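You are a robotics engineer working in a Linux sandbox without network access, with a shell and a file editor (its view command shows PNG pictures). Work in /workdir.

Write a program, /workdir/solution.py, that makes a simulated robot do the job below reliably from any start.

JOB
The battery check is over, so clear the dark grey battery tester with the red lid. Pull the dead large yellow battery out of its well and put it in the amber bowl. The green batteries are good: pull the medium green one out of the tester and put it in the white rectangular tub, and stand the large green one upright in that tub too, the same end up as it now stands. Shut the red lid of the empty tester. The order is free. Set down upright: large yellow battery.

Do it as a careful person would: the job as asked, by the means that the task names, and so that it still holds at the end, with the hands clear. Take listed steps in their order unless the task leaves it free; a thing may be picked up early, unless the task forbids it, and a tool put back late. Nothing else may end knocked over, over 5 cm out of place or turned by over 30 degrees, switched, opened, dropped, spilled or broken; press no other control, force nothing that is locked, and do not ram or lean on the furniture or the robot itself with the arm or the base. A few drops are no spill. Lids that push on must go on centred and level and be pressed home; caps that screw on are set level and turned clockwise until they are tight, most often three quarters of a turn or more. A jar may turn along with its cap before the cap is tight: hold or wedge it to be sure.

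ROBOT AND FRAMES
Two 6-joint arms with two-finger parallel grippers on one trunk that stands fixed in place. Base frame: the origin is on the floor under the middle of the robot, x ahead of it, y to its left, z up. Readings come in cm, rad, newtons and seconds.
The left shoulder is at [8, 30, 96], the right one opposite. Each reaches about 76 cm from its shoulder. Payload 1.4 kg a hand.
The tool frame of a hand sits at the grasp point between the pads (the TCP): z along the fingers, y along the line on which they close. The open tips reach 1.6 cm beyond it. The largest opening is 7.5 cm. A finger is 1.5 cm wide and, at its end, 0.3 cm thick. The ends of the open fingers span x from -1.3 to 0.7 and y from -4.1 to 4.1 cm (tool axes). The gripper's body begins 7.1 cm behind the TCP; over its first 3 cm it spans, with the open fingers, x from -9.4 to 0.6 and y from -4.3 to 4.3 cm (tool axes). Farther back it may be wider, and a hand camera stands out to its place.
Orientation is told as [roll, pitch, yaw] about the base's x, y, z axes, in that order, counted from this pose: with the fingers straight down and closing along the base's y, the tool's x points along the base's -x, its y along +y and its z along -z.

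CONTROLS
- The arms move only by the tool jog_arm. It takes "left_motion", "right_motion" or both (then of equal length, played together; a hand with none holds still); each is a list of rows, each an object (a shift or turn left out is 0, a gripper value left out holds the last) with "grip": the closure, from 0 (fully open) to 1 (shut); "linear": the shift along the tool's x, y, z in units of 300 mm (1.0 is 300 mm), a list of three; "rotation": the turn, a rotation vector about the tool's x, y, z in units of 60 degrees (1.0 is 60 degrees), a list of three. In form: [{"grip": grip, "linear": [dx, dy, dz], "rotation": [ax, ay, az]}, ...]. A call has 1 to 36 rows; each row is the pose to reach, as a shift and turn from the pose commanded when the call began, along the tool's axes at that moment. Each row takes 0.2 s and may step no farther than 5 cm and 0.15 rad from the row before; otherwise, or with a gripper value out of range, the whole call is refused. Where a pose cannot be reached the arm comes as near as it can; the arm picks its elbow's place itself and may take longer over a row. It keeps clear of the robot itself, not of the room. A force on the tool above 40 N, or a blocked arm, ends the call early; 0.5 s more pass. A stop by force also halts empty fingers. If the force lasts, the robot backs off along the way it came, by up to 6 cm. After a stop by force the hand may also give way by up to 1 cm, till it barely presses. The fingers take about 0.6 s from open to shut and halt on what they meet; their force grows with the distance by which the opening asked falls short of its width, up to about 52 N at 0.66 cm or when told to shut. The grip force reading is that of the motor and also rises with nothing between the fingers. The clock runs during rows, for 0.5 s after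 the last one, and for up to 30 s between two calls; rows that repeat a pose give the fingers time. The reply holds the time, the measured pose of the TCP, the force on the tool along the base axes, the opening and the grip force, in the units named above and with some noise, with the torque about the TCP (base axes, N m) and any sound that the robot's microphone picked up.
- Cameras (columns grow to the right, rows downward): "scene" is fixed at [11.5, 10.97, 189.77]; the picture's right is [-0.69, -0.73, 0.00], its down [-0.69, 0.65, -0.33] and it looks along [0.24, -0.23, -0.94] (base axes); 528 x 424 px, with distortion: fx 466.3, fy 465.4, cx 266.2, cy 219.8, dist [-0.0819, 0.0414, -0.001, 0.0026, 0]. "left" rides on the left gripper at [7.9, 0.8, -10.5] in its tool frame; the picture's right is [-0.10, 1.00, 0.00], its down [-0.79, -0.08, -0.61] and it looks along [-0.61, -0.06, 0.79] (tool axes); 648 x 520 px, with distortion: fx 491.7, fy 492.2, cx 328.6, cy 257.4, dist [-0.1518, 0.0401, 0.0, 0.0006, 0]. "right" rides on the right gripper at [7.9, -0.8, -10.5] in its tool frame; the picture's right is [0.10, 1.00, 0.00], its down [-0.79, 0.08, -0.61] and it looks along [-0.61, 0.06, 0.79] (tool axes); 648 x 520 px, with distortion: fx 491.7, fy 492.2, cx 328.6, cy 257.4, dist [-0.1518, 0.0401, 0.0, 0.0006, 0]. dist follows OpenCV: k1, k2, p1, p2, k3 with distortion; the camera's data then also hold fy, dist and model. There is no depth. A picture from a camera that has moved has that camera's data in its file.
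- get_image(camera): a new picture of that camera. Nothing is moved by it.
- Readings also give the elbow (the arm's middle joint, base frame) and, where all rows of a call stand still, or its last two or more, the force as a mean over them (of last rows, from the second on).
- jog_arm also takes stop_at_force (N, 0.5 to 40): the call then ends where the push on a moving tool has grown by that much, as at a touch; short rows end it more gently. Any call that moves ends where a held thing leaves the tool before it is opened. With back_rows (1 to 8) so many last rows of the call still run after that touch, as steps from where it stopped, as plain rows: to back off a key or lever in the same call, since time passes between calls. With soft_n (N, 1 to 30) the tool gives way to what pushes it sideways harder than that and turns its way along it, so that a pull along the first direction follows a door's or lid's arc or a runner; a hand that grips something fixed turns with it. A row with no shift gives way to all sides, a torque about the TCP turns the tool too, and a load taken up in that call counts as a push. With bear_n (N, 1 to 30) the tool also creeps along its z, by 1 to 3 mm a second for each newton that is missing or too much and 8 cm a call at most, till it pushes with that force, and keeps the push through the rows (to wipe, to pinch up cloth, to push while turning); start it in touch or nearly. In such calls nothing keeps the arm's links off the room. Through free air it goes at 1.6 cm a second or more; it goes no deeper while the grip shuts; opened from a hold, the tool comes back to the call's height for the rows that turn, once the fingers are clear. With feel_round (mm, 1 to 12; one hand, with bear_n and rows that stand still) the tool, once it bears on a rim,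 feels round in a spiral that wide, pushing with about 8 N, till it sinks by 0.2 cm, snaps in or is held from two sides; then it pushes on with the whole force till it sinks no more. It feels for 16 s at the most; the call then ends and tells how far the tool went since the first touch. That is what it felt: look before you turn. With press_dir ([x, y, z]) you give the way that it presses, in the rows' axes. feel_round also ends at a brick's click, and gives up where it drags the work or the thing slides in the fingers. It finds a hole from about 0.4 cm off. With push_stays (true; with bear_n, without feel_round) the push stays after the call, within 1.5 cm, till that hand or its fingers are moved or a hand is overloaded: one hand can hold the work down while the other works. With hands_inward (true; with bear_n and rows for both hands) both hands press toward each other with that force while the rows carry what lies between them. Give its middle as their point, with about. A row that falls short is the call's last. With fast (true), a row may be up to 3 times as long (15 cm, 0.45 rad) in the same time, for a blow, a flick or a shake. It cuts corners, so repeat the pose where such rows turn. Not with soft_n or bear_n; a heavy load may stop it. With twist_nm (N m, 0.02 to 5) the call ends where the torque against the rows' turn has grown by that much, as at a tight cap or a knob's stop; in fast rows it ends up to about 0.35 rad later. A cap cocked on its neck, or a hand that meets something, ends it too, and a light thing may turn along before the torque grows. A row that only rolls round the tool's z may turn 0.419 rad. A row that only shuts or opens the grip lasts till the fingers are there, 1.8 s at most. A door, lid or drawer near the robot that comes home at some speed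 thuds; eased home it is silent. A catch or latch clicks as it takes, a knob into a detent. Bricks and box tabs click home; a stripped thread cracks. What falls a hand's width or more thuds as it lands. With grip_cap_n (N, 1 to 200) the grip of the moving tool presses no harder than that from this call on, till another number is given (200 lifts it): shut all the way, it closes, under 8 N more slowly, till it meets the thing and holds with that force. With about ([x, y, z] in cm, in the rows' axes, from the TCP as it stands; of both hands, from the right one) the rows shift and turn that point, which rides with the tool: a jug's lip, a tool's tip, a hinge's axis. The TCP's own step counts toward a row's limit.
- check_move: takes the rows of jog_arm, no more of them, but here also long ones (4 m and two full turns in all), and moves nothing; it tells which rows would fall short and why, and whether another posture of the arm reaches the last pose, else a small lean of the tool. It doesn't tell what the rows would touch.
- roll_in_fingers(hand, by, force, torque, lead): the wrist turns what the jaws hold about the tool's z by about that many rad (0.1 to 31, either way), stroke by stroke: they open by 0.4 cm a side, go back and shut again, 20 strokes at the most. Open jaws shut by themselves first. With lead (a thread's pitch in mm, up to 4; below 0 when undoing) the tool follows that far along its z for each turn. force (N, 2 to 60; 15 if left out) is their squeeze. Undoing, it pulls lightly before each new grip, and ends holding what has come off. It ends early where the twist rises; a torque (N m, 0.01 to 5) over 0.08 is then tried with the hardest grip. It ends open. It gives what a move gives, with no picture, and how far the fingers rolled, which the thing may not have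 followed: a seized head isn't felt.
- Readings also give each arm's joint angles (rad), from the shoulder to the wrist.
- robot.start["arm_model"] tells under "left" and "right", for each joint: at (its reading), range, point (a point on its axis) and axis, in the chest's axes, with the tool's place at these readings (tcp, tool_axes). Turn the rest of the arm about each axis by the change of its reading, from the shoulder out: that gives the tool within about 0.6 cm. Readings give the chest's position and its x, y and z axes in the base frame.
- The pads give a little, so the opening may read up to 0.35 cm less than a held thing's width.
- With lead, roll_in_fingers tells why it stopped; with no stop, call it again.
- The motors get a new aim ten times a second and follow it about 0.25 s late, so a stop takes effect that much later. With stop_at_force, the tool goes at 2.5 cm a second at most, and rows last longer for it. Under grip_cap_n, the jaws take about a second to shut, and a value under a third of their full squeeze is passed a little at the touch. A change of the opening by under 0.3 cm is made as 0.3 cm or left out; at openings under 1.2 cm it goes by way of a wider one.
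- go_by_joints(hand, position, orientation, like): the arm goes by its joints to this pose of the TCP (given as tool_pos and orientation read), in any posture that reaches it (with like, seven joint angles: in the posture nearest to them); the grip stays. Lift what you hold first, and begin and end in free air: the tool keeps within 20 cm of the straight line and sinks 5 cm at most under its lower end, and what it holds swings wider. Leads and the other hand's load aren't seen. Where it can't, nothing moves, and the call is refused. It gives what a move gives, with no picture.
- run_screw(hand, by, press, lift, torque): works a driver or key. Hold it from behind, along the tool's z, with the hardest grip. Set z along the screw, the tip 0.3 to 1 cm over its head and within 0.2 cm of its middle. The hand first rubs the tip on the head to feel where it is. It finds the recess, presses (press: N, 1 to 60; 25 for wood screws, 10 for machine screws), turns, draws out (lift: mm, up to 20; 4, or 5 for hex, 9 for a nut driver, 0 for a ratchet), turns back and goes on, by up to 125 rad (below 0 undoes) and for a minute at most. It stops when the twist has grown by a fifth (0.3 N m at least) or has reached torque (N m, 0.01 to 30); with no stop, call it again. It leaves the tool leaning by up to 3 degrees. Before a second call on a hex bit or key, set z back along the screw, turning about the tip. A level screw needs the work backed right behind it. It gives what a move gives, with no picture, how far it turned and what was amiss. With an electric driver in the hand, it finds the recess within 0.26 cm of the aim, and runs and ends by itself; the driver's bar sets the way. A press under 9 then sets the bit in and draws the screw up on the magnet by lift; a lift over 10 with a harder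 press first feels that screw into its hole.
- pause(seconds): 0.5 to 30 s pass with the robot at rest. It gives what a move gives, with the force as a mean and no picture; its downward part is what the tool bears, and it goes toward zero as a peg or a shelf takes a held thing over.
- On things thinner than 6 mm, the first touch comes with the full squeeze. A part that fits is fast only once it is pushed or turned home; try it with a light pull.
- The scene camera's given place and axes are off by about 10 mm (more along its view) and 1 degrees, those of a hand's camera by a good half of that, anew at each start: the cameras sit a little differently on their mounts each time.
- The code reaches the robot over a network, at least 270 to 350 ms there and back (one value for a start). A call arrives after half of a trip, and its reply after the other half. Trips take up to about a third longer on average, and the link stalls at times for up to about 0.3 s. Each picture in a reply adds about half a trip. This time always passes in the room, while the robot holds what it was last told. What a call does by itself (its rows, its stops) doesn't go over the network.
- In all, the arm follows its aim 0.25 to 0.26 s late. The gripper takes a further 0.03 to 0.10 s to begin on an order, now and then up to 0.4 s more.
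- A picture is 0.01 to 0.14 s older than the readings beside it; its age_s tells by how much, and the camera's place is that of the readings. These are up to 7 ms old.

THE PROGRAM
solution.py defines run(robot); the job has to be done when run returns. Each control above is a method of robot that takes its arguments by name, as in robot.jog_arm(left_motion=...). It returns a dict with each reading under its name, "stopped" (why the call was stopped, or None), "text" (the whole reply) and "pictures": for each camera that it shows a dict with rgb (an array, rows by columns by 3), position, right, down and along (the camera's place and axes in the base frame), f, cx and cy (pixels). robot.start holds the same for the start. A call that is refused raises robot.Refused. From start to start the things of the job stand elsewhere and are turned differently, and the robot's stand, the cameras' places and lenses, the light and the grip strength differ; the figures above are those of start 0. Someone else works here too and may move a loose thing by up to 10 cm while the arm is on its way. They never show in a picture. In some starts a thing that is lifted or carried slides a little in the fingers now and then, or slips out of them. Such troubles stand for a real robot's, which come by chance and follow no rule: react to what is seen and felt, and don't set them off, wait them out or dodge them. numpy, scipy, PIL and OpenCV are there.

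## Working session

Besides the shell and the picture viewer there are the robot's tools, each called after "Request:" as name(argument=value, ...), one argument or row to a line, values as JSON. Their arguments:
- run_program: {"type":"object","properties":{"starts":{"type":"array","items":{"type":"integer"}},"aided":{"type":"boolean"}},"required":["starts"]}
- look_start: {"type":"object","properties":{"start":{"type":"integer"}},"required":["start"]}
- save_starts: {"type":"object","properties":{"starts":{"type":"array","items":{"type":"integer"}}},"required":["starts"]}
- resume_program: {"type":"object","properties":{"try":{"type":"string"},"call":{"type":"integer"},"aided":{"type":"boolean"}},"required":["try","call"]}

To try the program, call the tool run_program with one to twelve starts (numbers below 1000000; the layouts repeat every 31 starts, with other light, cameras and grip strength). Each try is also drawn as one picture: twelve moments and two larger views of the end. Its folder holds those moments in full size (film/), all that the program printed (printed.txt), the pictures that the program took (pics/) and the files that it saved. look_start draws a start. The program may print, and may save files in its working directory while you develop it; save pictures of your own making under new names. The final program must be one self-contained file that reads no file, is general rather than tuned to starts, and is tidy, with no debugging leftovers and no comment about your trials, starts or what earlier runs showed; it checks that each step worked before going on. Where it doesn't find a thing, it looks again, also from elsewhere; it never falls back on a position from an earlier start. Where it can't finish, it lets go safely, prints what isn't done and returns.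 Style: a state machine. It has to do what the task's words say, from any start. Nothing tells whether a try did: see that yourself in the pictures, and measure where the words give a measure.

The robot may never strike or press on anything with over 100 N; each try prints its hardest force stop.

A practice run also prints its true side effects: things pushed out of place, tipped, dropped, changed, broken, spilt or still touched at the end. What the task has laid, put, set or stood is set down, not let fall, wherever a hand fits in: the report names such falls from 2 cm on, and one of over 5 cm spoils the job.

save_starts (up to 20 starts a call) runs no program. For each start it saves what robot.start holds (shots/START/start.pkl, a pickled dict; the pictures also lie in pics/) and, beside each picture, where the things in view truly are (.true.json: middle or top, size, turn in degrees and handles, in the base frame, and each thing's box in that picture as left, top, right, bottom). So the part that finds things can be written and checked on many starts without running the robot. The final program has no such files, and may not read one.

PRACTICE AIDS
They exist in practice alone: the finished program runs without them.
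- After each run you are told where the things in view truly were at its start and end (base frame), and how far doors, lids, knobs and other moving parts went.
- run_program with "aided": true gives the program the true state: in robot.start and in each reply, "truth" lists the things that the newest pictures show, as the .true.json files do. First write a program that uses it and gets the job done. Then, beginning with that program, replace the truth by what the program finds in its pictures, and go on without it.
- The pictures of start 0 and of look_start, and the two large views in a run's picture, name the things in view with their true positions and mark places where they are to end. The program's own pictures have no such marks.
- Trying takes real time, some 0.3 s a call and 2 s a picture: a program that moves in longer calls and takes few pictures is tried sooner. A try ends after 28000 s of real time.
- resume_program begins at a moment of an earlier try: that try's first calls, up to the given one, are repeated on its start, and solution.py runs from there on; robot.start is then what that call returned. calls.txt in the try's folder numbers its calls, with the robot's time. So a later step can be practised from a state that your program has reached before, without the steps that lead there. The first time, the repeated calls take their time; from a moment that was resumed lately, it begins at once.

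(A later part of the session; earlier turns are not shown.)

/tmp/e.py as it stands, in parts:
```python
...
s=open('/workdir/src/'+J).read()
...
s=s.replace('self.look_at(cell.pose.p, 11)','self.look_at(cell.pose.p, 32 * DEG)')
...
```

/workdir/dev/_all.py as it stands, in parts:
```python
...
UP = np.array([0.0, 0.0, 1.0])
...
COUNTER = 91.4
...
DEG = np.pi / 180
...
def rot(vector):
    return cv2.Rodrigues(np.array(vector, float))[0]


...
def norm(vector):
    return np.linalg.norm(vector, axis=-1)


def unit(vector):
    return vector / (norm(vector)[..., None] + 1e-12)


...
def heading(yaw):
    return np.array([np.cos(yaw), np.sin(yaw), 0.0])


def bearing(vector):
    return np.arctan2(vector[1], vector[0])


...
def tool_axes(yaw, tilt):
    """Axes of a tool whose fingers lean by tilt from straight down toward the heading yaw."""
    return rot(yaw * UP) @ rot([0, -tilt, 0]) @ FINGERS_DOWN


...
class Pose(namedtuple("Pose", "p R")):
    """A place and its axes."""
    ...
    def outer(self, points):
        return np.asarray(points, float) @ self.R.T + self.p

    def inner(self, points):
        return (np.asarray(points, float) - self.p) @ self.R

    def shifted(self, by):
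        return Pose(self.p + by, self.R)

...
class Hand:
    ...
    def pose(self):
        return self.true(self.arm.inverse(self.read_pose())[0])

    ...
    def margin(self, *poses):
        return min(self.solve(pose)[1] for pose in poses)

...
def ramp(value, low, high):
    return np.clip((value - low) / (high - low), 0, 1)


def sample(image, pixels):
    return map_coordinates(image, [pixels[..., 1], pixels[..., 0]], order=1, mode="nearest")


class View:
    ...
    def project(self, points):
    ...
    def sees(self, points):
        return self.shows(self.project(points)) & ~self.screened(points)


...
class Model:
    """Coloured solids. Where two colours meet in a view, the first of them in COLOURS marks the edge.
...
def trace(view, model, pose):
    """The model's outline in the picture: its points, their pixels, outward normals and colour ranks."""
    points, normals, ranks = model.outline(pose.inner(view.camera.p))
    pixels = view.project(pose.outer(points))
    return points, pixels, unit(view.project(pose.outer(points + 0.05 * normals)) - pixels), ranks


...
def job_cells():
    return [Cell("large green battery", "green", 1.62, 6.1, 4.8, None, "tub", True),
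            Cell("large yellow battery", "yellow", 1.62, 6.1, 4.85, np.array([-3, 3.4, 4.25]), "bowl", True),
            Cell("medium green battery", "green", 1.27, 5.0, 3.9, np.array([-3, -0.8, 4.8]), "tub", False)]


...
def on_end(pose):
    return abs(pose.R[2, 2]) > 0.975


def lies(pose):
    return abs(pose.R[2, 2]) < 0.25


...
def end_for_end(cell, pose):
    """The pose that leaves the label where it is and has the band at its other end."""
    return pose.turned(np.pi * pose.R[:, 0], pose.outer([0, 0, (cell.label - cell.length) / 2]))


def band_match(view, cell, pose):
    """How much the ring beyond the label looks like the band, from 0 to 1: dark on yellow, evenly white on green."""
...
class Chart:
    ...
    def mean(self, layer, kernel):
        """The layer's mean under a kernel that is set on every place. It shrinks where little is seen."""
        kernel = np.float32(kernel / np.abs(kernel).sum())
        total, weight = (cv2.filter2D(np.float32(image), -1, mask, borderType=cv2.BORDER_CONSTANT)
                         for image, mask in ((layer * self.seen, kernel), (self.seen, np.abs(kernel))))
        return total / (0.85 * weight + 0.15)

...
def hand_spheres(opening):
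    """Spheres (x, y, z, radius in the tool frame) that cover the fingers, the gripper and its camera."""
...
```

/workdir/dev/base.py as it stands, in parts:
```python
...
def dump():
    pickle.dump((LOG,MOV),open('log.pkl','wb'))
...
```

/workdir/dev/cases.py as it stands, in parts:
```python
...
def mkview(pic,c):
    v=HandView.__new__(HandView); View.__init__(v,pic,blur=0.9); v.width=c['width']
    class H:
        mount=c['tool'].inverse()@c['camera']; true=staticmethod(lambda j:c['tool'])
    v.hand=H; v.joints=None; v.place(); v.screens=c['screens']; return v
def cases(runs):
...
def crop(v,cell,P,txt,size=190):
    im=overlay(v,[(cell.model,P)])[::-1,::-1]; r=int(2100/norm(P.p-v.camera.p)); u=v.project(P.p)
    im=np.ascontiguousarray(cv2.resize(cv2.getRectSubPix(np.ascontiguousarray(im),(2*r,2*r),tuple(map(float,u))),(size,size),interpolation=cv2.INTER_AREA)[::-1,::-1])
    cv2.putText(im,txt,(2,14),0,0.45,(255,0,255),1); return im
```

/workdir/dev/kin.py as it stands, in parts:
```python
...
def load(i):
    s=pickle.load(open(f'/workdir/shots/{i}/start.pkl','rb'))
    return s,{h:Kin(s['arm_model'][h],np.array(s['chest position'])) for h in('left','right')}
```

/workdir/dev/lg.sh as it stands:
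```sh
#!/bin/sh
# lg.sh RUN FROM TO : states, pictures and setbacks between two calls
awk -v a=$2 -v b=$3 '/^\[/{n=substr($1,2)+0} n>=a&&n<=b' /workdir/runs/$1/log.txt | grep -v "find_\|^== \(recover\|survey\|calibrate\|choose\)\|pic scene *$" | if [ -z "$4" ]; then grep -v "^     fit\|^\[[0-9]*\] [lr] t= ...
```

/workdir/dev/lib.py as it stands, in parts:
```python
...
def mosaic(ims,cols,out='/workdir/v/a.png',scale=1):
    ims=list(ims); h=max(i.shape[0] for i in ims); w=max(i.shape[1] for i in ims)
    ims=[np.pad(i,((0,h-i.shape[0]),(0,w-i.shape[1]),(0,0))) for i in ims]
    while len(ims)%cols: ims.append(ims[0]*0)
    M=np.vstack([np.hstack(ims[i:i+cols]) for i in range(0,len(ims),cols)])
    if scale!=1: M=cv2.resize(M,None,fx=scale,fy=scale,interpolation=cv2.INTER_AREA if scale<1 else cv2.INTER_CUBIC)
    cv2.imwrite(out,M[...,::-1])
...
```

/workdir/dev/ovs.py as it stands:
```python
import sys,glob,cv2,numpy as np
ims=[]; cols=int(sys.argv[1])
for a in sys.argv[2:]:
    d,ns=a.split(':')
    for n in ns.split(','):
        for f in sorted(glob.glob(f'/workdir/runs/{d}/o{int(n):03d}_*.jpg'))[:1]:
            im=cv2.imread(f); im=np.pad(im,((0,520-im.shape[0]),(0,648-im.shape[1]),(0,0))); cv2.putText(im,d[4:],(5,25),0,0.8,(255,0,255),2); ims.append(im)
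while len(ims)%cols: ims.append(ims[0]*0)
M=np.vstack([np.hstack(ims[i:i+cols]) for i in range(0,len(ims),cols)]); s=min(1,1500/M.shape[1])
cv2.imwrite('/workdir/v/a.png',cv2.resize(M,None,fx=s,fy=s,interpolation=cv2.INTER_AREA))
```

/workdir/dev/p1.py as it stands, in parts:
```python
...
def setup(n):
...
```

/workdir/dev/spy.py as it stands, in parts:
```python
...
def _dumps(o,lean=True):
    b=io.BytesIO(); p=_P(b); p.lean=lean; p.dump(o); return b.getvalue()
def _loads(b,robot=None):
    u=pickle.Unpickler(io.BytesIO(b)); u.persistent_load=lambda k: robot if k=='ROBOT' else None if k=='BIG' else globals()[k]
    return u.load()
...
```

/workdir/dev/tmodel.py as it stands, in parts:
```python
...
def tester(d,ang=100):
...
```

```bash
cd /workdir && grep -n "def hang" -A32 dev/src_v1/70_job.py | head -60; python3 - <<'E'
import pickle,glob
for f in sorted(glob.glob('/workdir/runs/0[2-3]*/log.pkl')):
    try: S,L=pickle.load(open(f,'rb'))
    except Exception as e: continue
    out=[]
    for i,(n,k,r) in enumerate(L):
        if k.get('grip_cap_n',200)<14:
            side=[s for s in('left','right') if 1.5<r[s+'_width']<5]
            out.append((i+1,k['grip_cap_n'],[(r[s+'_width'],r[s+'_finger_force']) for s in side]))
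    if out: print(f.split('/')[3],' '.join(f"{i}:c{c:.1f}>{w[0][0] if w else ''}/{w[0][1] if w else ''}" for i,c,w in out[:14]))
E
```

```text
032_start0 192:c1.0>3.29/5.4 193:c1.0>3.29/5.0 195:c1.0>3.3/0.7 196:c1.0>3.3/0.6
032_start3 120:c1.0>3.29/2.9 121:c1.0>3.29/3.4 123:c1.0>3.29/0.3 124:c1.0>3.29/0.8 147:c1.0>3.29/1.9 148:c1.0>3.29/1.3
033_start3 32:c1.0>3.29/5.6 33:c1.0>3.29/5.3 34:c1.0>3.29/5.1 36:c1.0>3.29/5.6 37:c1.0>3.29/5.4 38:c1.0>3.29/5.4 40:c1.0>3.29/5.6 41:c1.0>3.29/5.5 42:c1.0>3.29/5.7 44:c2.0>3.29/6.2 45:c2.0>3.29/6.5 46:c2.0>3.29/6.2 48:c2.0>3.29/5.9 49:c2.0>3.29/5.6
```

```bash
cd /workdir && python3 - <<'E'
import pickle
S=pickle.load(open('/workdir/shots/0/start.pkl','rb'))
import numpy as np
print(np.round(S['arm_model']['left']['range'],2).tolist(), S['arm_model']['left']['at'])
E
dev/lg.sh 034_start3 20 140 | cut -c1-170 | head -50
```

```text
[[-2.58, 3.02], [-1.54, 2.06], [0.0, 0.0], [0.03, 3.05], [-1.54, 1.54], [0.03, 3.11], [-2.06, 2.06]] [-0.00105, 0.08465, 0.0, 1.52629, 1.52646, 1.57673, -0.00436]
[21] pic right 
     end_evidence 0.95
== reach large green 
[28] pic right 
     end_evidence 0.75
== close large green 
== lift large green 
[37] pic right large[53.9, 11.9, 97.2]
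== carry large green 
!! staged drop large green [ 54.66   2.31 102.34]
!! SETBACK carry staged drop
[46] pic scene large[50.4, 3.1, 93.1]t90
== search large green 
     patches [([49.51,  2.82])]
[49] pic left 
     end_evidence -0.0
== examine large green 
[51] pic left 
     end_evidence 0.81
[53] pic left 
     end_evidence 0.34
     plan ('large green', ('left', 'pivot', 0.4))
== aim large green pivot o5.1 left tilt 35 yaw -3 slope 0 skew 7 at [48.69  2.64 92.87] up [-1.   -0.07 -0.02]
[56] pic left 
     end_evidence -0.0
== reach large green 
[59] pic left 
     end_evidence -0.0
== close large green 
== hang large green 
[66] l t=134 n=15 read=[48.31  3.72 98.32] F=[ 4.9 -4.   1.9] w=3.29 gf=0.0  ['heard: thud']
!! SETBACK hang the large green is not in the fingers
[73] pic scene large[56.2, 3.5, 1.7]t90
== search large green 
     patches []
[76] pic left 
[79] pic right 
[82] pic left 
[85] pic right 
[88] pic left 
[91] pic right 
[94] pic left 
[96] pic left 
[98] pic left 
[100] pic left 
!! SETBACK search the large green was not found
== search large green 
     patches []
[105] pic left 
[108] pic right 
```

```bash
cd /workdir && dev/lg.sh 034_start3 56 68 all | cut -c1-150; grep -n "pinch\|def hang" dev/src_v1/70_job.py; python3 dev/ovs.py 3 034_start3:56,59 034_start0:58,92,161,67
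```

```text
[56] pic left 
     fit [48.9   3.08 92.85] up=[-1.   -0.08 -0.01] f=0.73 
     end_evidence -0.0
== reach large green 
[57] l t=115 n=3 read=[46.02  3.57 98.28] F=[-5.1  3.9 -1.1] w=5.11 gf=0.0  
[58] l t=117 n=3 read=[46.97  3.41 97.33] F=[-5.6  3.7 -2.5] w=5.11 gf=0.1  
[59] pic left 
     fit [48.83  3.18 92.9 ] up=[-1.   -0.08 -0.01] f=0.72 
     end_evidence -0.0
[60] l t=120 n=9 read=[48.39  3.32 93.4 ] F=[-0.7 -0.6  3.2] w=5.11 gf=0.1  
== close large green 
[61] l t=123 n=3 read=[48.4   3.36 93.2 ] F=[ 0.2 -0.5  1.2] w=3.29 gf=11.6  
== hang large green 
[62] l t=124 n=3 read=[48.39  3.36 93.19] F=[ 0.5 -0.4  0.7] w=3.77 gf=0.1  
[63] l t=126 n=3 read=[48.39  3.36 93.18] F=[-1.8  1.8  1.1] w=3.33 gf=2.0  
[64] l t=127 n=3 read=[48.39  3.36 93.18] F=[-1.2  0.5  1.2] w=3.33 gf=2.5  
[65] l t=130 n=12 read=[48.34  3.44 98.51] F=[-4.9  3.8 -2.8] w=3.29 gf=0.0  
[66] l t=134 n=15 read=[48.31  3.72 98.32] F=[ 4.9 -4.   1.9] w=3.29 gf=0.0  ['heard: thud']
[67] l t=136 n=3 read=[48.31  3.72 98.31] F=[ 1.9 -1.8  1. ] w=0.0 gf=42.2  
!! SETBACK hang the large green is not in the fingers
[68] l t=137 n=3 read=[48.31  3.72 98.31] F=[ 1.9 -1.4  0.1] w=0.0 gf=42.2  
```

View /workdir/v/a.png

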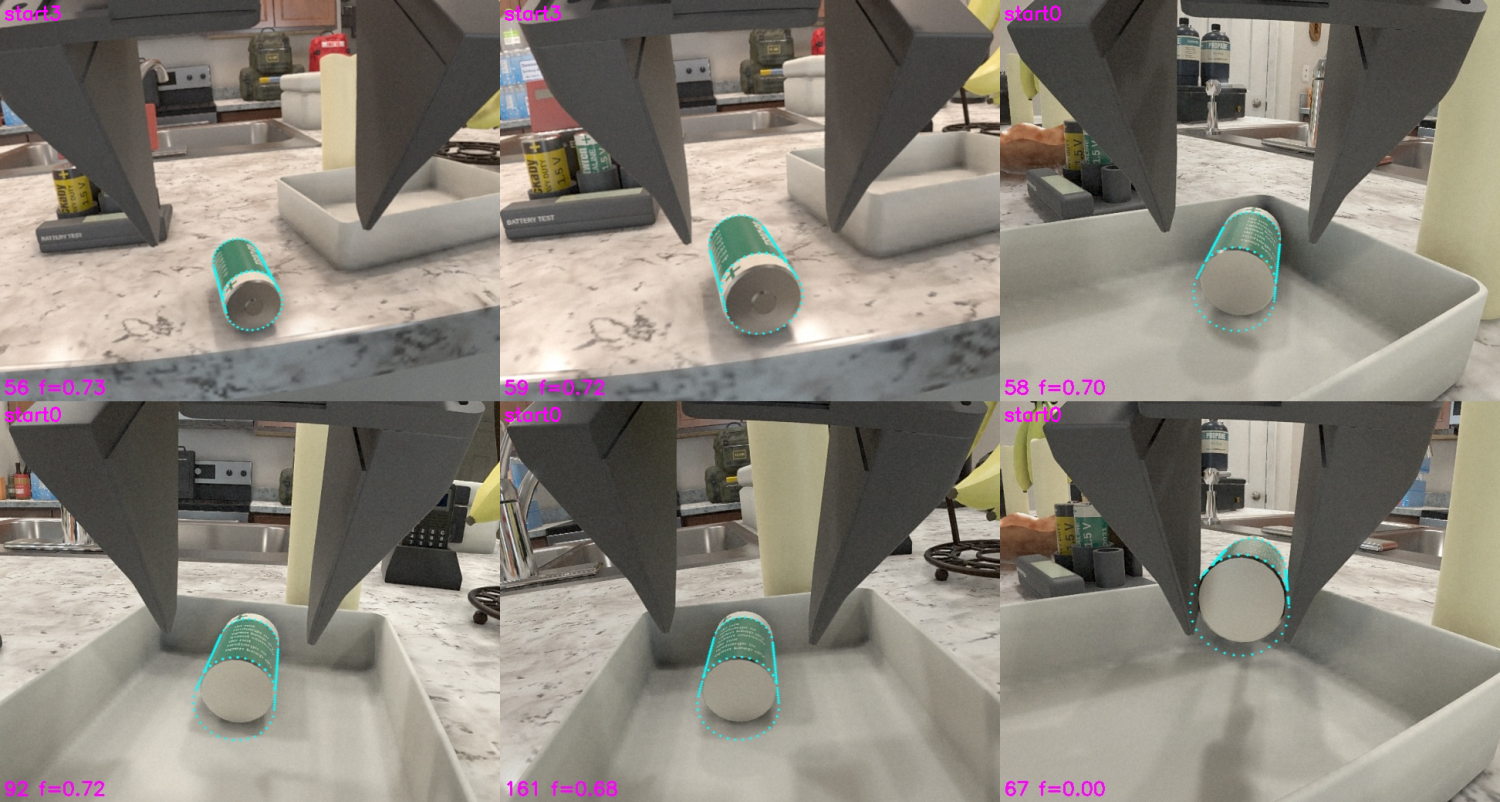

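```bash
cd /workdir && cat > dev/p3.py <<'E'
__name__='x'; exec(open('/workdir/dev/p1.py').read())
job=setup(3); h=job.hands[0]; c=job.cells[0]
print('     '+' '.join(f'{a:8d}' for a in range(0,181,15)))
for d in (30,35,40,43,46,49,52,55,58):
    row=[]
    for al in range(0,181,15):
        u=heading(al*DEG); mid=np.r_[h.arm.base[:2]+[d,0],COUNTER+1.62]; best=None
        for t in range(50,125,2):
            for be in sorted(range(-28,29,2),key=abs):
                A=rot(be*DEG*u)@tool_axes(al*DEG,(t-90)*DEG)
                dip=np.abs(A[2])@[0.65,2.07+0.27,1.6]; room=max(0.85,(dip+0.25-1.62)/-A[2,2])
                if room>1.25: continue
                P=Pose(mid+1.5*u-room*A[:,2],A); S=hand_spheres(4.2)[3:]
                if (P.outer(S[:,:3])[:,2]-S[:,3]-COUNTER)[S[:,2]<-4].min()<0.7: continue
                if h.margin(P,P.shifted(3*UP))>0.8: best=(t,be); break
            if best: break
        row.append(f'{best[0]:4d}/{best[1]:3d}' if best else '       -')
    print(f'{d:4d} '+' '.join(row))
E
python3 dev/p3.py; python3 - <<'E'
__name__='x'; exec(open('/workdir/dev/p1.py').read())
for n in range(20):
    j=setup(n); s=j.scene; print(n,s.tester.pose.p[:2],'tub',s.tub.pose.p[:2],round(bearing(s.tub.pose.R[:,0])/DEG),'bowl',s.bowl.pose.p[:2],'green',s.cells[0].pose.p[:2])
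E
python3 dev/ovs.py 3 034_start0:40,42,44,46,48,50
```

```text
            0       15       30       45       60       75       90      105      120      135      150      165      180
  30   82/  0   80/ -8   74/-18   68/-16   58/-18   50/-12   50/  0   50/  0   50/  0   50/  0        -        -        -
  35   88/  0   84/-16   78/-20   72/-18   62/-18   50/-16   50/  0   50/  0   50/  0   50/  0        -        -        -
  40   94/  0   90/-16   84/-20   76/-22   68/-18   54/-18   50/ -4   50/  0   50/  0        -        -        -        -
  43   98/  0   94/-16   86/-24   80/-22   72/-20   58/-18   50/ -8   50/  0   50/  0        -        -        -        -
  46  104/  0   98/-22   90/-26   84/-22   74/-22   64/-18   50/-12   50/  0   50/  0        -        -        -        -
  49  110/  0  106/-16   98/-24   90/-26   80/-24   70/-20   50/-16   50/  0   50/  0        -        -        -        -
  52  116/  0  112/-18  106/-22  100/-22   88/-26   80/-22   62/-18   50/ -4   50/  0        -        -        -        -
  55  122/  0  118/-18  114/-20  110/-20  104/-22   88/-26   74/-22   50/-12   50/  0        -        -        -        -
  58        -  124/-18  122/-18  122/-18  124/-18        -   88/-26   64/-20   50/ -4        -        -        -        -
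0 [ 55. -10.] tub [ 44.2 -32.2] -9 bowl [51.6  9.9] green [ 39.8 -19. ]
1 [70. 15.] tub [ 58.6 -10.3] 84 bowl [66.9 36.1] green [49.9  5. ]
2 [70. 15.] tub [ 58.  -15.6] -20 bowl [57.  40.9] green [54. 14.]
3 [70. 15.] tub [ 60.8 -12.8] -81 bowl [60. 37.] green [54.  11.7]
4 [70. 15.] tub [ 60.2 -13.8] 73 bowl [65.9 33.1] green [55.6 10.9]
5 [70.  5.] tub [ 57.2 -17. ] 136 bowl [54.7 30. ] green [50.   3.9]
6 [70. 15.] tub [ 55.5 -17. ] -39 bowl [55.7 35.9] green [48.6 14.5]
7 [60. -5.] tub [ 48.2 -32.5] 180 bowl [46.  17.2] green [ 37.7 -15. ]
8 [70. 15.] tub [59.5 -5.4] 92 bowl [67.7 34.8] green [48.2 14.8]
9 [60.  5.] tub [ 47.3 -16.2] 117 bowl [44.1 32.8] green [41.4  9.5]
10 [70. 15.] tub [57.5 -5.2] -85 bowl [55.7 39.6] green [54.4 18.2]
11 [55.  0.] tub [ 42.7 -32.5] 20 bowl [45.1 21. ] green [ 50.6 -12.3]
12 [70. 15.] tub [ 59.9 -11.5] 116 bowl [59.8 36.2] green [53.4 16.3]
13 [ 70. -15.] tub [ 59.3 -38.1] 66 bowl [58.9 18.9] green [ 48. -21.]
14 [70. -5.] tub [ 52.  -26.8] -91 bowl [55.4 21.3] green [47.6 -8.9]
15 [70. 15.] tub [ 57.5 -13.4] 123 bowl [65.4 34.7] green [50.3  2.4]
16 [55. 10.] tub [ 38.6 -20.2] 111 bowl [49.4 32. ] green [43.2  9. ]
17 [55.  0.] tub [ 42.  -29.1] 96 bowl [38.9 27.3] green [ 48.  -13.2]
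18 [60.  5.] tub [ 42.8 -17.9] -86 bowl [57.1 23.2] green [45.4  2.7]
19 [70. 15.] tub [ 57.4 -16.7] 96 bowl [65.1 34.1] green [54.1  6.6]
```

View /workdir/v/a.png

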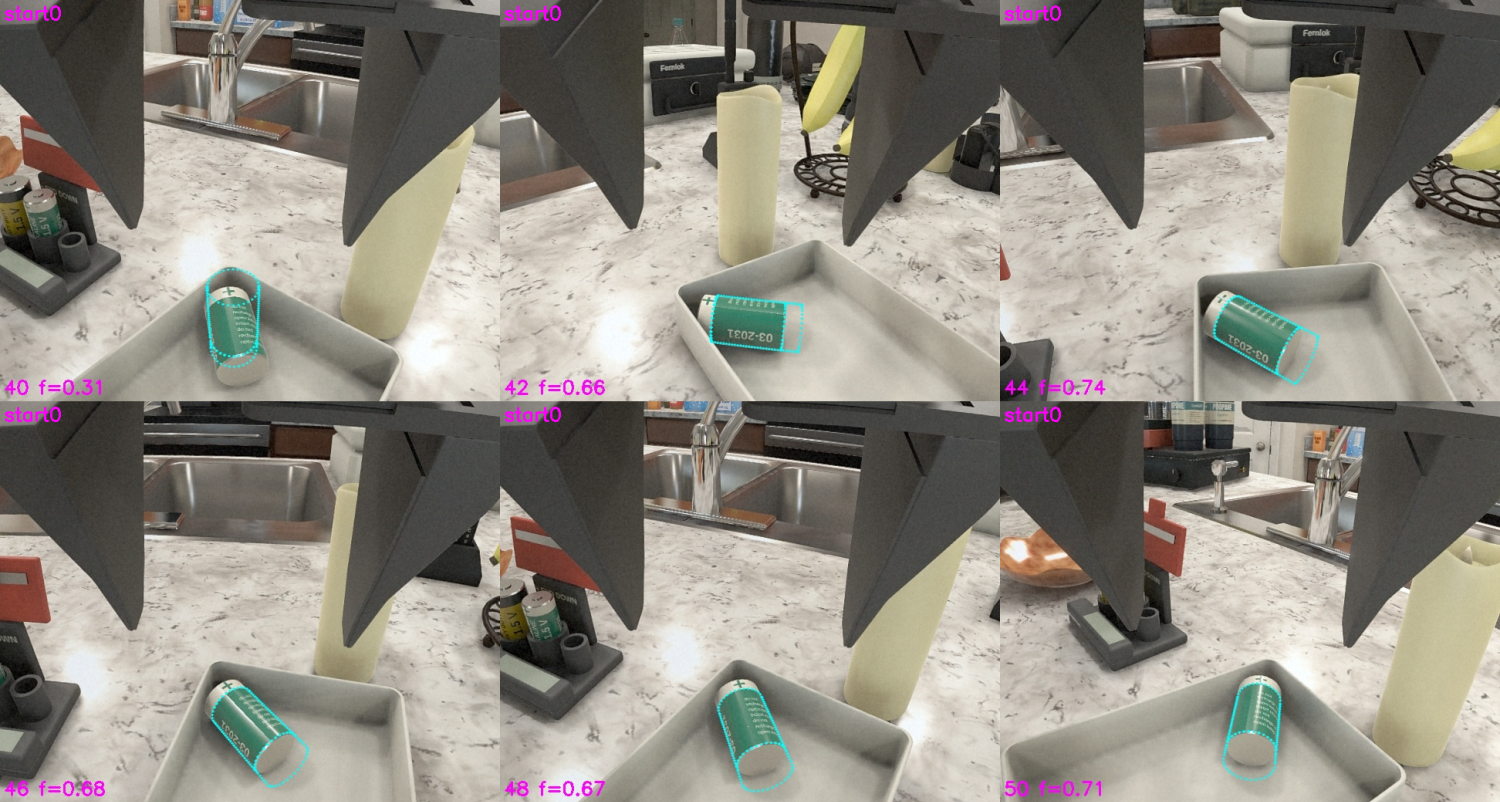

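```bash
cd /workdir && grep -l ends1 dev/*.py; cat dev/t12.py | head -40; ls -la /tmp/ends1.pkl; ls runs/*/sights.pkl | wc -l
```

```text
dev/t13.py
dev/t14.py
dev/t15.py
# build a cache of fitted views with the true end sense
exec(open('/workdir/dev/cases.py').read())
import sys
out=[]
for d,c,v,cell,T,tilt in cases(sys.argv[2:]):
    if cell.name.startswith('medium'): continue
    held=norm(c['tool'].p-c['pose'].p)<4
    if c['found']<0.45 and c['args'][1][0]!=3: continue
    P=c['pose']
    if c['args'][1][0]==3:
        if tilt<10: continue
        S=[_loads(b) for b in pickle.load(open(f'/workdir/runs/{d}/sights.pkl','rb'))]; P=max((s for s in S if s['n']==c['n'] and s['cell']==c['cell']),key=lambda s:s['found'])['pose']
    Q=end_for_end(cell,P)
    if tilt>170: P=Q
    elif tilt>10 and tilt<80 and P.R[2,2]<0: P=Q
    elif 80<=tilt<=100 and d.startswith('029') and P.R[0,2]<0: P=Q
    out.append((d,c['n'],{**v.picture,'truth':None},dict(width=c['width'],tool=c['tool'],camera=c['camera'],screens=c['screens']),cell.name,P,tilt,held))
open(sys.argv[1],'wb').write(_dumps(out,False)); print(len(out))
-rw-r--r-- 1 agent agent 178592895 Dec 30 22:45 /tmp/ends1.pkl
39
```

```bash
cd /workdir && cat > dev/ends_build.py <<'E'
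# cache of fitted views of large batteries that are not held
exec(open('/workdir/dev/cases.py').read())
os.makedirs('/tmp/ends',exist_ok=True)
for d in sorted(os.path.basename(os.path.dirname(f)) for f in glob.glob('/workdir/runs/*/sights.pkl')):
    if os.path.exists(f'/tmp/ends/{d}.pkl'): continue
    out=[]
    try:
        S,L=pickle.load(open(f'/workdir/runs/{d}/log.pkl','rb'))
        SS=[_loads(b) for b in pickle.load(open(f'/workdir/runs/{d}/sights.pkl','rb'))]
    except Exception as e: print(d,e); continue
    for n,name in sorted({(s['n'],s['cell']) for s in SS}):
        if name.startswith('medium'): continue
        c=max((s for s in SS if s['n']==n and s['cell']==name),key=lambda s:s['found']+0.1*lies(s['pose'])+0.16*on_end(s['pose']))
        rep=L[n-1][2]
        if L[n-1][0]!='get_image' or c['side'] not in rep.get('pictures',{}) or c['found']<0.5: continue
        if norm(c['tool'].p-c['pose'].p)<4 and c['width']<3.4: continue
        T=[t for t in rep.get('truth') or [] if t['name']=='large battery' and norm(t['centre']-c['pose'].p)<4.5]
        if not T: continue
        pic={k:v for k,v in rep['pictures'][c['side']].items() if k!='truth'}
        out.append((d,n,pic,dict(width=c['width'],tool=c['tool'],camera=c['camera'],screens=c['screens']),name,c['pose'],T[0]['tilt'],tuple(T[0]['centre'])))
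    open(f'/tmp/ends/{d}.pkl','wb').write(_dumps(out,False)); print(d,len(out),sum(o[6]>10 for o in out),flush=True)
E
python3 dev/ends_build.py | awk '$3>0'; du -sh /tmp/ends
```

```text
015_start6 2 2
016_start6 1 1
017_start6 2 2
019_start13 8 5
029_start10 28 27
030_start13 40 40
032_start0 10 8
032_start3 25 21
034_start0 56 54
034_start3 40 38
361M	/tmp/ends
```

```bash
cd /workdir && cat > dev/ends_show.py <<'E'
exec(open('/workdir/dev/cases.py').read())
cells={c.name:c for c in job_cells()}
def load(): return [x for f in sorted(glob.glob('/tmp/ends/*.pkl')) for x in _loads(open(f,'rb').read())]
if __name__=='__main__':
    D=[x for x in load() if x[6]>10]
    groups={}
    for x in D: groups.setdefault((x[0],x[4],tuple(np.round(np.array(x[7])/0.5))),[]).append(x)
    ims=[]
    for k,g in groups.items():
        x=max(g,key=lambda x:-abs(unit(x[5].p-x[3]['camera'].p)@x[5].R[:,2]))
        print(len(ims),x[0],x[1],x[4][6:12],x[6],x[7],len(g),x[5].R[:,2])
        ims.append(crop(mkview(x[2],x[3]),cells[x[4]],x[5],f'{len(ims)}',200))
    mosaic(ims,8)
E
python3 dev/ends_show.py
```

```text
0 015_start6 2 green  90 (47.9, 17.3, 93.1) 2 [ 0.22  0.98 -0.02]
1 016_start6 1 green  90 (47.9, 17.3, 93.1) 1 [0.21 0.98 0.  ]
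2 017_start6 1 green  90 (47.9, 17.3, 93.1) 1 [0.21 0.98 0.  ]
3 017_start6 12 green  89 (46.5, 17.5, 93.0) 1 [0.22 0.97 0.01]
4 019_start13 80 green  45 (54.4, -26.9, 94.7) 5 [-0.55 -0.83 -0.03]
5 029_start10 34 yellow 90 (66.3, 24.9, 93.1) 27 [-0.99  0.13 -0.04]
6 030_start13 82 green  45 (54.4, -26.9, 94.7) 26 [-0.57  0.4  -0.72]
7 030_start13 139 green  46 (54.2, -27.4, 94.7) 1 [ 0.53 -0.51  0.67]
8 030_start13 150 yellow 180 (67.1, -5.8, 94.4) 4 [-0.02 -0.02  1.  ]
9 030_start13 171 yellow 180 (66.3, -6.3, 94.4) 4 [-0.01 -0.    1.  ]
10 030_start13 203 yellow 180 (52.6, -0.4, 94.4) 3 [-0.02  0.02  1.  ]
11 030_start13 251 yellow 180 (59.2, 18.3, 95.0) 2 [-0.04  0.    1.  ]
12 032_start0 41 green  90 (38.9, -27.7, 93.5) 2 [0.99 0.1  0.03]
13 032_start0 168 yellow 90 (53.2, 11.1, 93.6) 6 [-0.19  0.98 -0.02]
14 032_start3 46 green  90 (58.2, -15.6, 93.5) 6 [-0.78  0.63 -0.01]
15 032_start3 97 green  90 (58.0, -16.2, 93.4) 11 [-0.95  0.32  0.  ]
16 032_start3 134 green  90 (58.3, -16.6, 93.5) 4 [ 0.98 -0.16  0.05]
17 034_start0 42 green  90 (52.0, -29.7, 93.5) 8 [-0.75 -0.67 -0.03]
18 034_start0 376 green  90 (51.7, -32.3, 93.4) 7 [-0.97  0.23 -0.06]
19 034_start0 146 green  90 (51.6, -31.8, 93.4) 9 [-0.98  0.21 -0.05]
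20 034_start0 225 green  90 (51.3, -33.7, 93.5) 12 [-0.99 -0.15 -0.01]
21 034_start0 258 green  90 (52.0, -32.6, 93.5) 4 [-0.98  0.17 -0.02]
22 034_start0 307 green  90 (51.9, -33.0, 93.5) 4 [-0.98  0.22 -0.01]
23 034_start0 336 green  90 (51.3, -33.2, 93.5) 4 [-1.    0.06 -0.01]
24 034_start0 435 green  90 (49.9, -32.9, 93.5) 4 [-1.    0.03 -0.06]
25 034_start0 468 green  90 (49.7, -32.8, 93.5) 2 [-0.99  0.06 -0.16]
26 034_start3 51 green  90 (50.4, 3.1, 93.1) 5 [-1.   -0.08 -0.02]
27 034_start3 402 yellow 90 (69.7, 25.1, 93.1) 33 [0.3  0.95 0.02]
```

View /workdir/v/a.png

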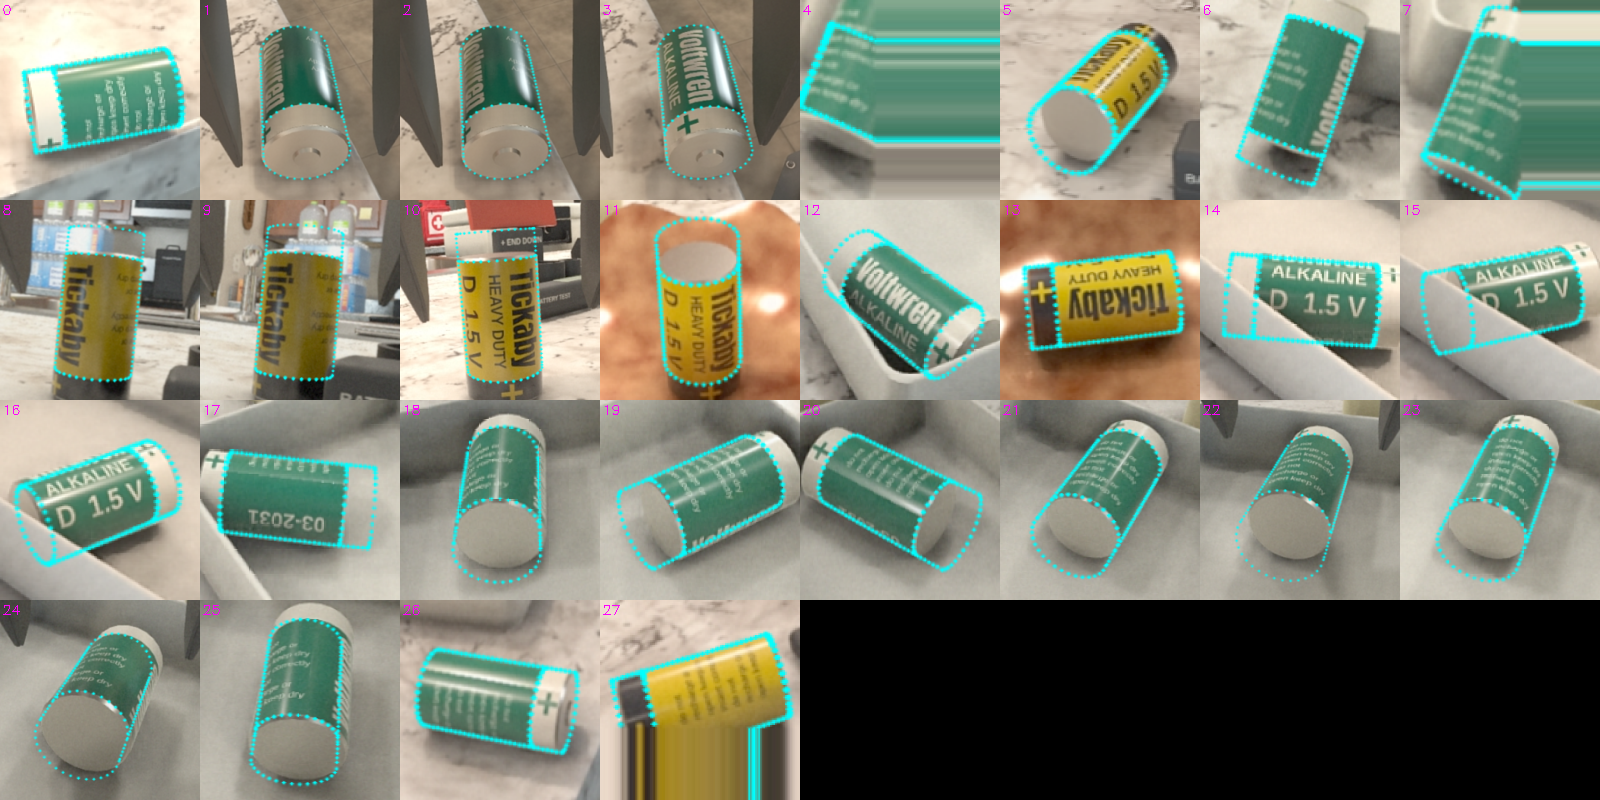

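```bash
cd /workdir && cat > dev/ends_eval.py <<'E'
__name__='x'; exec(open('/workdir/dev/ends_show.py').read())
DIRS={'015_start6':(0.2,1,0),'016_start6':(0.2,1,0),'017_start6':(0.2,1,0),'019_start13':(0.55,-0.45,0.7),'029_start10':(1,0,0),
 ('030_start13','green'):(0.55,-0.45,0.7),('032_start0','green'):(-1,0,0),('032_start0','yellow'):(-0.2,1,0),'032_start3':(1,-0.3,0),'034_start0':(1,0.2,0),
 ('034_start3','green'):(-1,0,0),('034_start3','yellow'):(0.3,1,0)}
def labelled():
    for d,n,pic,c,name,P,tilt,T in load():
        cell=cells[name]
        u=UP if tilt<10 else -UP if tilt>170 else DIRS.get((d,cell.colour),DIRS.get(d))
        if u is None: continue
        u=unit(np.array(u,float)); k=P.R[:,2]@u
        if abs(k)<0.75: continue
        yield d,n,mkview(pic,c),cell,(P if k>0 else end_for_end(cell,P)),tilt
def plus(view,cell,pose):
    eye,end=pose.inner(view.camera.p),cell.label-cell.length/2
    ring=np.array([cell.radius*heading(bearing(eye)+t) for t in np.linspace(-76,76,39)*DEG])
    pts=pose.outer(ring[:,None]+(end+np.linspace(0.35,0.85,6)[:,None])*UP)
    seen=view.sees(pts.reshape(-1,3)).reshape(pts.shape[:2])
    if seen.sum()<40: return 0
    px=view.project(pts); r,g,b=[sample(view.image[...,k],px) for k in range(3)]
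    t=(g-r)/(g+12) if cell.colour=='green' else (g-b)/(g+12)
    t=np.where(seen,t,np.nan)
    t=t-np.nanpercentile(t,70,axis=0) 
    return np.nanpercentile(t,98.5)
def support(view,cell,pose):
    pts,px,nm,rk=trace(view,cell.model,pose); k=(rk==Model.BARE)&view.sees(pose.outer(pts))
    if k.sum()<8: return np.nan
    px,nm=px[k],nm[k]; reach=0.13*view.focal[0]/norm(pose.p-view.camera.p); st=np.arange(-reach-4.5,reach+4.6,0.5)
    tg=nm@[[0,1],[-1,0]]
    pr=np.mean([sample(view.maps['pale'],px[:,None]+st[:,None]*nm[:,None]+s*tg[:,None]) for s in(-3,-1.5,0,1.5,3)],0)
    d=pr[:,6:]-pr[:,:-6]; e=np.abs(d[:,6:-6]-0.5*(d[:,:-12]+d[:,12:])).max(1)
    return np.mean(ramp(e,0.015,0.05))
if len(sys.argv)>1:
    R=[]
    for d,n,v,cell,P,tilt in labelled():
        Q=end_for_end(cell,P); br=norm(np.cross(unit(P.p-v.camera.p),P.R[:,2]))
        R.append((d,n,cell.colour,tilt,br,plus(v,cell,P),plus(v,cell,Q),support(v,cell,P),support(v,cell,Q),band_match(v,cell,P),band_match(v,cell,Q)))
    pickle.dump(R,open('/tmp/R.pkl','wb'))
E
python3 dev/ends_eval.py go 2>&1 | grep -v Warn | tail -3; python3 - <<'E'
import pickle,numpy as np
np.set_printoptions(precision=2,suppress=True,linewidth=200)
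R=pickle.load(open('/tmp/R.pkl','rb'))
for col in('green','yellow'):
  for nm,sel in(('stand',lambda r:r[3]<10),('fallen',lambda r:r[3]>=10)):
    A=np.array([r[4:] for r in R if r[2]==col and sel(r)],float); print(col,nm,len(A))
    for i,f in enumerate(('plus','support','band')):
        t,w=A[:,1+2*i],A[:,2+2*i]; p=lambda x:np.nanpercentile(x,[0,5,25,50,75,95,100])
        print('  ',f,'true',p(t),'false',p(w),'diff',p(t-w))
E
```

```text
  return fnb._ureduce(a,
green stand 142
   plus true [0.01 0.01 0.04 0.27 0.31 0.52 0.58] false [0.   0.   0.01 0.01 0.03 0.17 0.27] diff [-0.24 -0.    0.03  0.16  0.3   0.51  0.58]
   support true [0.69 0.82 0.94 0.99 1.   1.   1.  ] false [0.2  0.39 0.52 0.62 0.75 0.92 0.97] diff [-0.09 -0.02  0.22  0.36  0.46  0.58  0.68]
   band true [0.   0.54 0.88 1.   1.   1.   1.  ] false [0.  0.  0.  0.  0.  0.5 0.5] diff [-0.5   0.5   0.72  0.98  1.    1.    1.  ]
green fallen 115
   plus true [0.   0.04 0.15 0.21 0.27 0.33 0.64] false [0.   0.   0.01 0.01 0.02 0.04 0.06] diff [-0.02  0.02  0.13  0.2   0.24  0.32  0.6 ]
   support true [0.63 0.8  0.95 0.98 1.   1.   1.  ] false [0.15 0.33 0.51 0.64 0.72 0.86 1.  ] diff [-0.27  0.01  0.24  0.36  0.46  0.63  0.8 ]
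   band true [0.   0.   0.   0.42 0.98 1.   1.  ] false [0.   0.   0.   0.1  0.47 0.84 1.  ] diff [-0.84 -0.37 -0.1   0.    0.56  1.    1.  ]
yellow stand 33
   plus true [0.22 0.32 0.42 0.47 0.49 0.51 0.55] false [0.   0.02 0.04 0.05 0.08 0.1  0.11] diff [0.18 0.25 0.36 0.41 0.43 0.47 0.5 ]
   support true [0.81 0.85 0.91 0.96 1.   1.   1.  ] false [0.46 0.5  0.56 0.59 0.66 0.78 0.84] diff [0.14 0.18 0.28 0.33 0.39 0.49 0.54]
   band true [0.62 0.95 1.   1.   1.   1.   1.  ] false [0.   0.06 0.35 0.52 0.65 0.98 1.  ] diff [0.   0.02 0.35 0.48 0.62 0.89 0.97]
yellow fallen 79
   plus true [0.02 0.17 0.31 0.4  0.46 0.67 0.71] false [0.01 0.01 0.01 0.02 0.04 0.09 0.21] diff [0.   0.12 0.28 0.35 0.46 0.66 0.7 ]
   support true [0.59 0.8  0.97 1.   1.   1.   1.  ] false [0.39 0.53 0.68 0.77 0.84 0.89 0.95] diff [-0.14  0.05  0.14  0.19  0.27  0.44  0.58]
   band true [0.44 0.5  0.84 0.95 1.   1.   1.  ] false [0.   0.   0.   0.04 0.2  0.6  0.99] diff [-0.32  0.26  0.54  0.81  0.95  1.    1.  ]
```

```bash
cd /workdir && python3 - <<'E'
import pickle,numpy as np
np.set_printoptions(precision=2,suppress=True,linewidth=200)
R=pickle.load(open('/tmp/R.pkl','rb')); ramp=lambda v,a,b:np.clip((v-a)/(b-a),0,1)
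ev=lambda r:0.5*(ramp(r[5],0.07,0.2)-ramp(r[6],0.07,0.2))+np.nan_to_num(r[7]-r[8])
for col in('green','yellow'):
  for nm,sel in(('stand',lambda r:r[3]<10),('fallen',lambda r:r[3]>=10)):
    e=np.array([ev(r) for r in R if r[2]==col and sel(r)]); print(col,nm,np.percentile(e,[0,2,5,10,25,50,75,100]))
for r in R:
    if ev(r)<0.1: print(r[:4],np.array(r[4:],float),round(ev(r),2))
E
```

```text
green stand [-0.44  0.04  0.08  0.2   0.38  0.59  0.83  1.06]
green fallen [0.   0.18 0.2  0.27 0.49 0.75 0.91 1.3 ]
yellow stand [0.58 0.6  0.62 0.65 0.75 0.8  0.88 1.  ]
yellow fallen [0.03 0.08 0.27 0.55 0.63 0.68 0.76 1.  ]
('014_start6', 17, 'green', 0) [0.94 0.02 0.27 0.85 0.69 1.   0.  ] -0.34
('014_start6', 24, 'green', 0) [1.   0.03 0.23 0.88 0.83 0.89 0.  ] -0.44
('018_start1', 202, 'green', 0) [0.82 0.29 0.16 0.77 0.86 1.   0.  ] 0.05
('018_start1', 209, 'green', 0) [0.82 0.31 0.18 0.88 0.89 1.   0.  ] 0.05
('018_start1', 214, 'green', 0) [0.82 0.29 0.18 0.86 0.88 1.   0.  ] 0.04
('018_start1', 226, 'green', 0) [0.81 0.29 0.17 0.82 0.85 1.   0.  ] 0.07
('018_start1', 238, 'green', 0) [0.82 0.28 0.16 0.81 0.89 1.   0.  ] 0.08
('018_start1', 250, 'green', 0) [0.82 0.29 0.17 0.81 0.86 1.   0.  ] 0.08
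('032_start3', 86, 'green', 90) [0.61 0.   0.02  nan 0.36 0.5  0.5 ] 0.0
('034_start3', 344, 'yellow', 90) [0.99 0.02 0.02 0.64 0.6  0.57 0.  ] 0.04
('034_start3', 350, 'yellow', 90) [0.99 0.09 0.01 0.64 0.67 0.44 0.  ] 0.03
```

```bash
cd /workdir && dev/lg.sh 034_start3 178 262 | cut -c1-200 | grep -v "end_ev" | head -40; echo; dev/lg.sh 034_start3 395 520 | cut -c1-200 | grep -v "end_ev\|pic left *$" | tail -32; grep -n "find_tub" runs/034_start0/log.txt | awk '{print $3,$4,$5,$6,$7}' | uniq -c | head -20
```

```text
== lift large yellow 
[184] pic left large[66.9, 18.3, 97.8]t1 lid[70.2, 15.1, 101.3]a100.0 medium[66.7, 14.2, 96.2] tester[65.9, 15.0, 95.0]
== carry large yellow 
[185] pic scene large[66.9, 18.2, 97.8]t1
!! staged drop large yellow [ 62.74  19.82 101.07]
[187] l t=448 n=3 read=[ 64.34  19.04 101.17] F=[ 1.5 -0.2  0.4] w=6.47 gf=0.1  ["left hand out of reach, approached as far as the arm can: row 1 (row 1: the arm can't take that pose from this posture
!! SETBACK carry the left arm stopped: out of reach
[192] pic scene bowl[60.0, 37.1, 93.6] large[69.7, 25.1, 93.1]t90
== search large yellow 
     patches [([68.21, 24.89])]
[195] pic left 
== examine large yellow 
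[197] pic left 
[199] pic left 
     plan ('large yellow', ('left', 'rake', 17.6))
== aim large yellow rake o0.0 left tilt 55 yaw 11 slope 0 skew 62 at [68.03 25.28 93.35] up [0.29 0.96 0.02]
[202] pic left 
== reach large yellow 
[209] pic left 
!! SETBACK reach the large yellow has moved
== search large yellow 
     patches [([68.21, 24.89])]
[216] pic left 
     plan ('large yellow', ('left', 'rake', 20.3))
== aim large yellow rake o0.0 left tilt 60 yaw 26 slope 0 skew 52 at [68.24 25.37 93.26] up [0.22 0.97 0.07]
[219] pic left 
== reach large yellow 
[226] pic left 
!! SETBACK reach the large yellow has moved
== search large yellow 
     patches [([68.21, 24.89])]
[233] pic left 
== examine large yellow 
[235] pic left 
[237] pic left 
     plan ('large yellow', ('left', 'rake', 21.3))
== aim large yellow rake o0.0 left tilt 55 yaw 11 slope 0 skew 63 at [68.25 25.26 93.32] up [0.28 0.96 0.03]
[240] pic left 
== reach large yellow 
[247] pic left 

!! SETBACK aim the medium green is not where it was
== search medium green 
     patches []
== examine medium green 
     plan ('medium green', ('left', 'top', 6.3))
== aim medium green top o3.3 left tilt 55 yaw -16 slope 0 skew 0 at [64.1  13.45 95.95] up [ 0.  0. -1.]
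== reach medium green 
== close medium green 
!! SETBACK close the fingers did not close on the medium green alone
[449] pic scene lid[71.2, 14.0, 101.3]a100.0 medium[67.7, 13.7, 96.2]
     plan ('medium green', ('left', 'top', 17.1))
== aim medium green top o3.3 left tilt 55 yaw -15 slope 0 skew 0 at [65.94 13.97 95.31] up [ 0.  0. -1.]
[452] pic left tester[67.0, 14.6, 95.0]
== reach medium green 
== close medium green 
== lift medium green 
[489] pic left lid[71.1, 14.0, 101.3]a100.0 medium[67.4, 13.8, 99.7]t1
== carry medium green 
     route [([ 61.61,  15.11, 104.02]), ([ 56.45,   8.57, 103.99]), ([ 51.29,   2.04, 103.95]), ([ 51.29,   2.04, 103.95])]
[496] pic left medium[53.1, 1.9, 101.6]t1
== lower medium green place [51.38  1.96 91.4 ] yaw -32 c3.8 False held [3.19 0.07 2.15] [0.85 0.02 0.53]
== release medium green 
== verify medium green 
[508] pic left medium[53.3, 1.8, 93.9]
     plan ('medium green', ('right', 'top', 2.2))
== aim medium green top o5.1 right tilt 48 yaw -6 slope 0 skew 0 at [52.15  1.05 92.17] up [ 0.  0. -1.]
[512] pic right 
== reach medium green 
[518] pic right 
      1 0.64 [ 44.25 -32.75] 168
      2 0.59 [ 45. -32.75] 168
      1 0.63 [ 45.5 -32.5] 168
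      2 0.54 [ 45.75 -32.75] 168
      2 0.58 [ 45.25 -32.25] 168
      1 0.65 [ 45.75 -32.75] 172
      1 0.48 [ 46.5 -32.75] 172
      1 0.50 [ 43.5 -31.25] 164
      2 0.53 [ 45.5 -32.25] 168
      1 0.65 [ 45.75 -32.75] 172
      1 0.64 [ 45.75 -32.75] 172
      2 0.55 [ 45.75 -32.25] 168
      2 0.56 [ 45.75 -32.25] 168
      2 0.55 [ 46. -32.25] 168
      2 0.56 [ 46. -32.25] 168
      4 0.57 [ 46. -32.25] 168
      2 0.52 [ 45.75 -31.5 ]
      2 0.55 [ 46.5 -31.5] 168
      1 0.55 [ 47.25 -32.25] 168
      1 0.57 [ 47.5 -32.25] 168
```

```bash
cd /workdir && grep -n "find_tub" runs/034_start0/log.txt | sed -n 28,40p | cut -c1-60; grep -n "^\[4[67][0-9]\] pic\|^\[48[0-9]\] pic" runs/034_start0/log.txt | cut -c1-100 | head -8; dev/lg.sh 034_start3 360 400 | cut -c1-170 | grep -v "end_ev"| tail -14; ls runs/034_start0/pics | tail -3; python3 dev/ovs.py 3 034_start3:202,209,226,344 034_start3:431,452 2>&1 | tail -1
```

```text
736:     find_tub 0.52 [ 45.75 -31.5 ] 172
737:     find_tub 0.52 [ 45.75 -31.5 ] 172
746:     find_tub 0.55 [ 46.5 -31.5] 168
747:     find_tub 0.55 [ 46.5 -31.5] 168
810:     find_tub 0.55 [ 47.25 -32.25] 168
811:     find_tub 0.57 [ 47.5  -32.25] 168
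817:     find_tub 0.56 [ 47.25 -32.  ] 168
818:     find_tub 0.57 [ 47.5  -32.25] 168
852:     find_tub 0.46 [ 45.5  -32.25] 168
856:     find_tub 0.34 [65.75 -8.25] 88
859:     find_tub 0.39 [ 46.75 -33.5 ] 164
863:     find_tub 0.38 [ 67.25 -27.25] 88
870:     find_tub 0.46 [ 45.5  -32.25] 168
834:[465] pic right large[49.7, -32.8, 93.5]t90 tub[47.9, -32.0, 93.4]
842:[468] pic right 
850:[471] pic scene 
855:[473] pic left 
858:[475] pic left 
862:[478] pic right 
868:[480] pic scene 
873:[482] pic left 
!! SETBACK reach the large yellow has moved
== search large yellow 
     patches [([68.23, 24.9 ])]
[390] pic left 
     plan ('large yellow', None)
!! SETBACK choose no hand can take the large yellow
     plan ('large yellow', None)
!! SETBACK choose no hand can take the large yellow
     plan ('medium green', ('left', 'top', 5.3))
== aim medium green top o3.3 left tilt 55 yaw -15 slope 0 skew 0 at [66.22 13.62 96.2 ] up [0. 0. 1.]
[396] pic left 
!! SETBACK aim the medium green is not where it was
== search medium green 
     patches []
785_left.png
788_right.json
788_right.png
```

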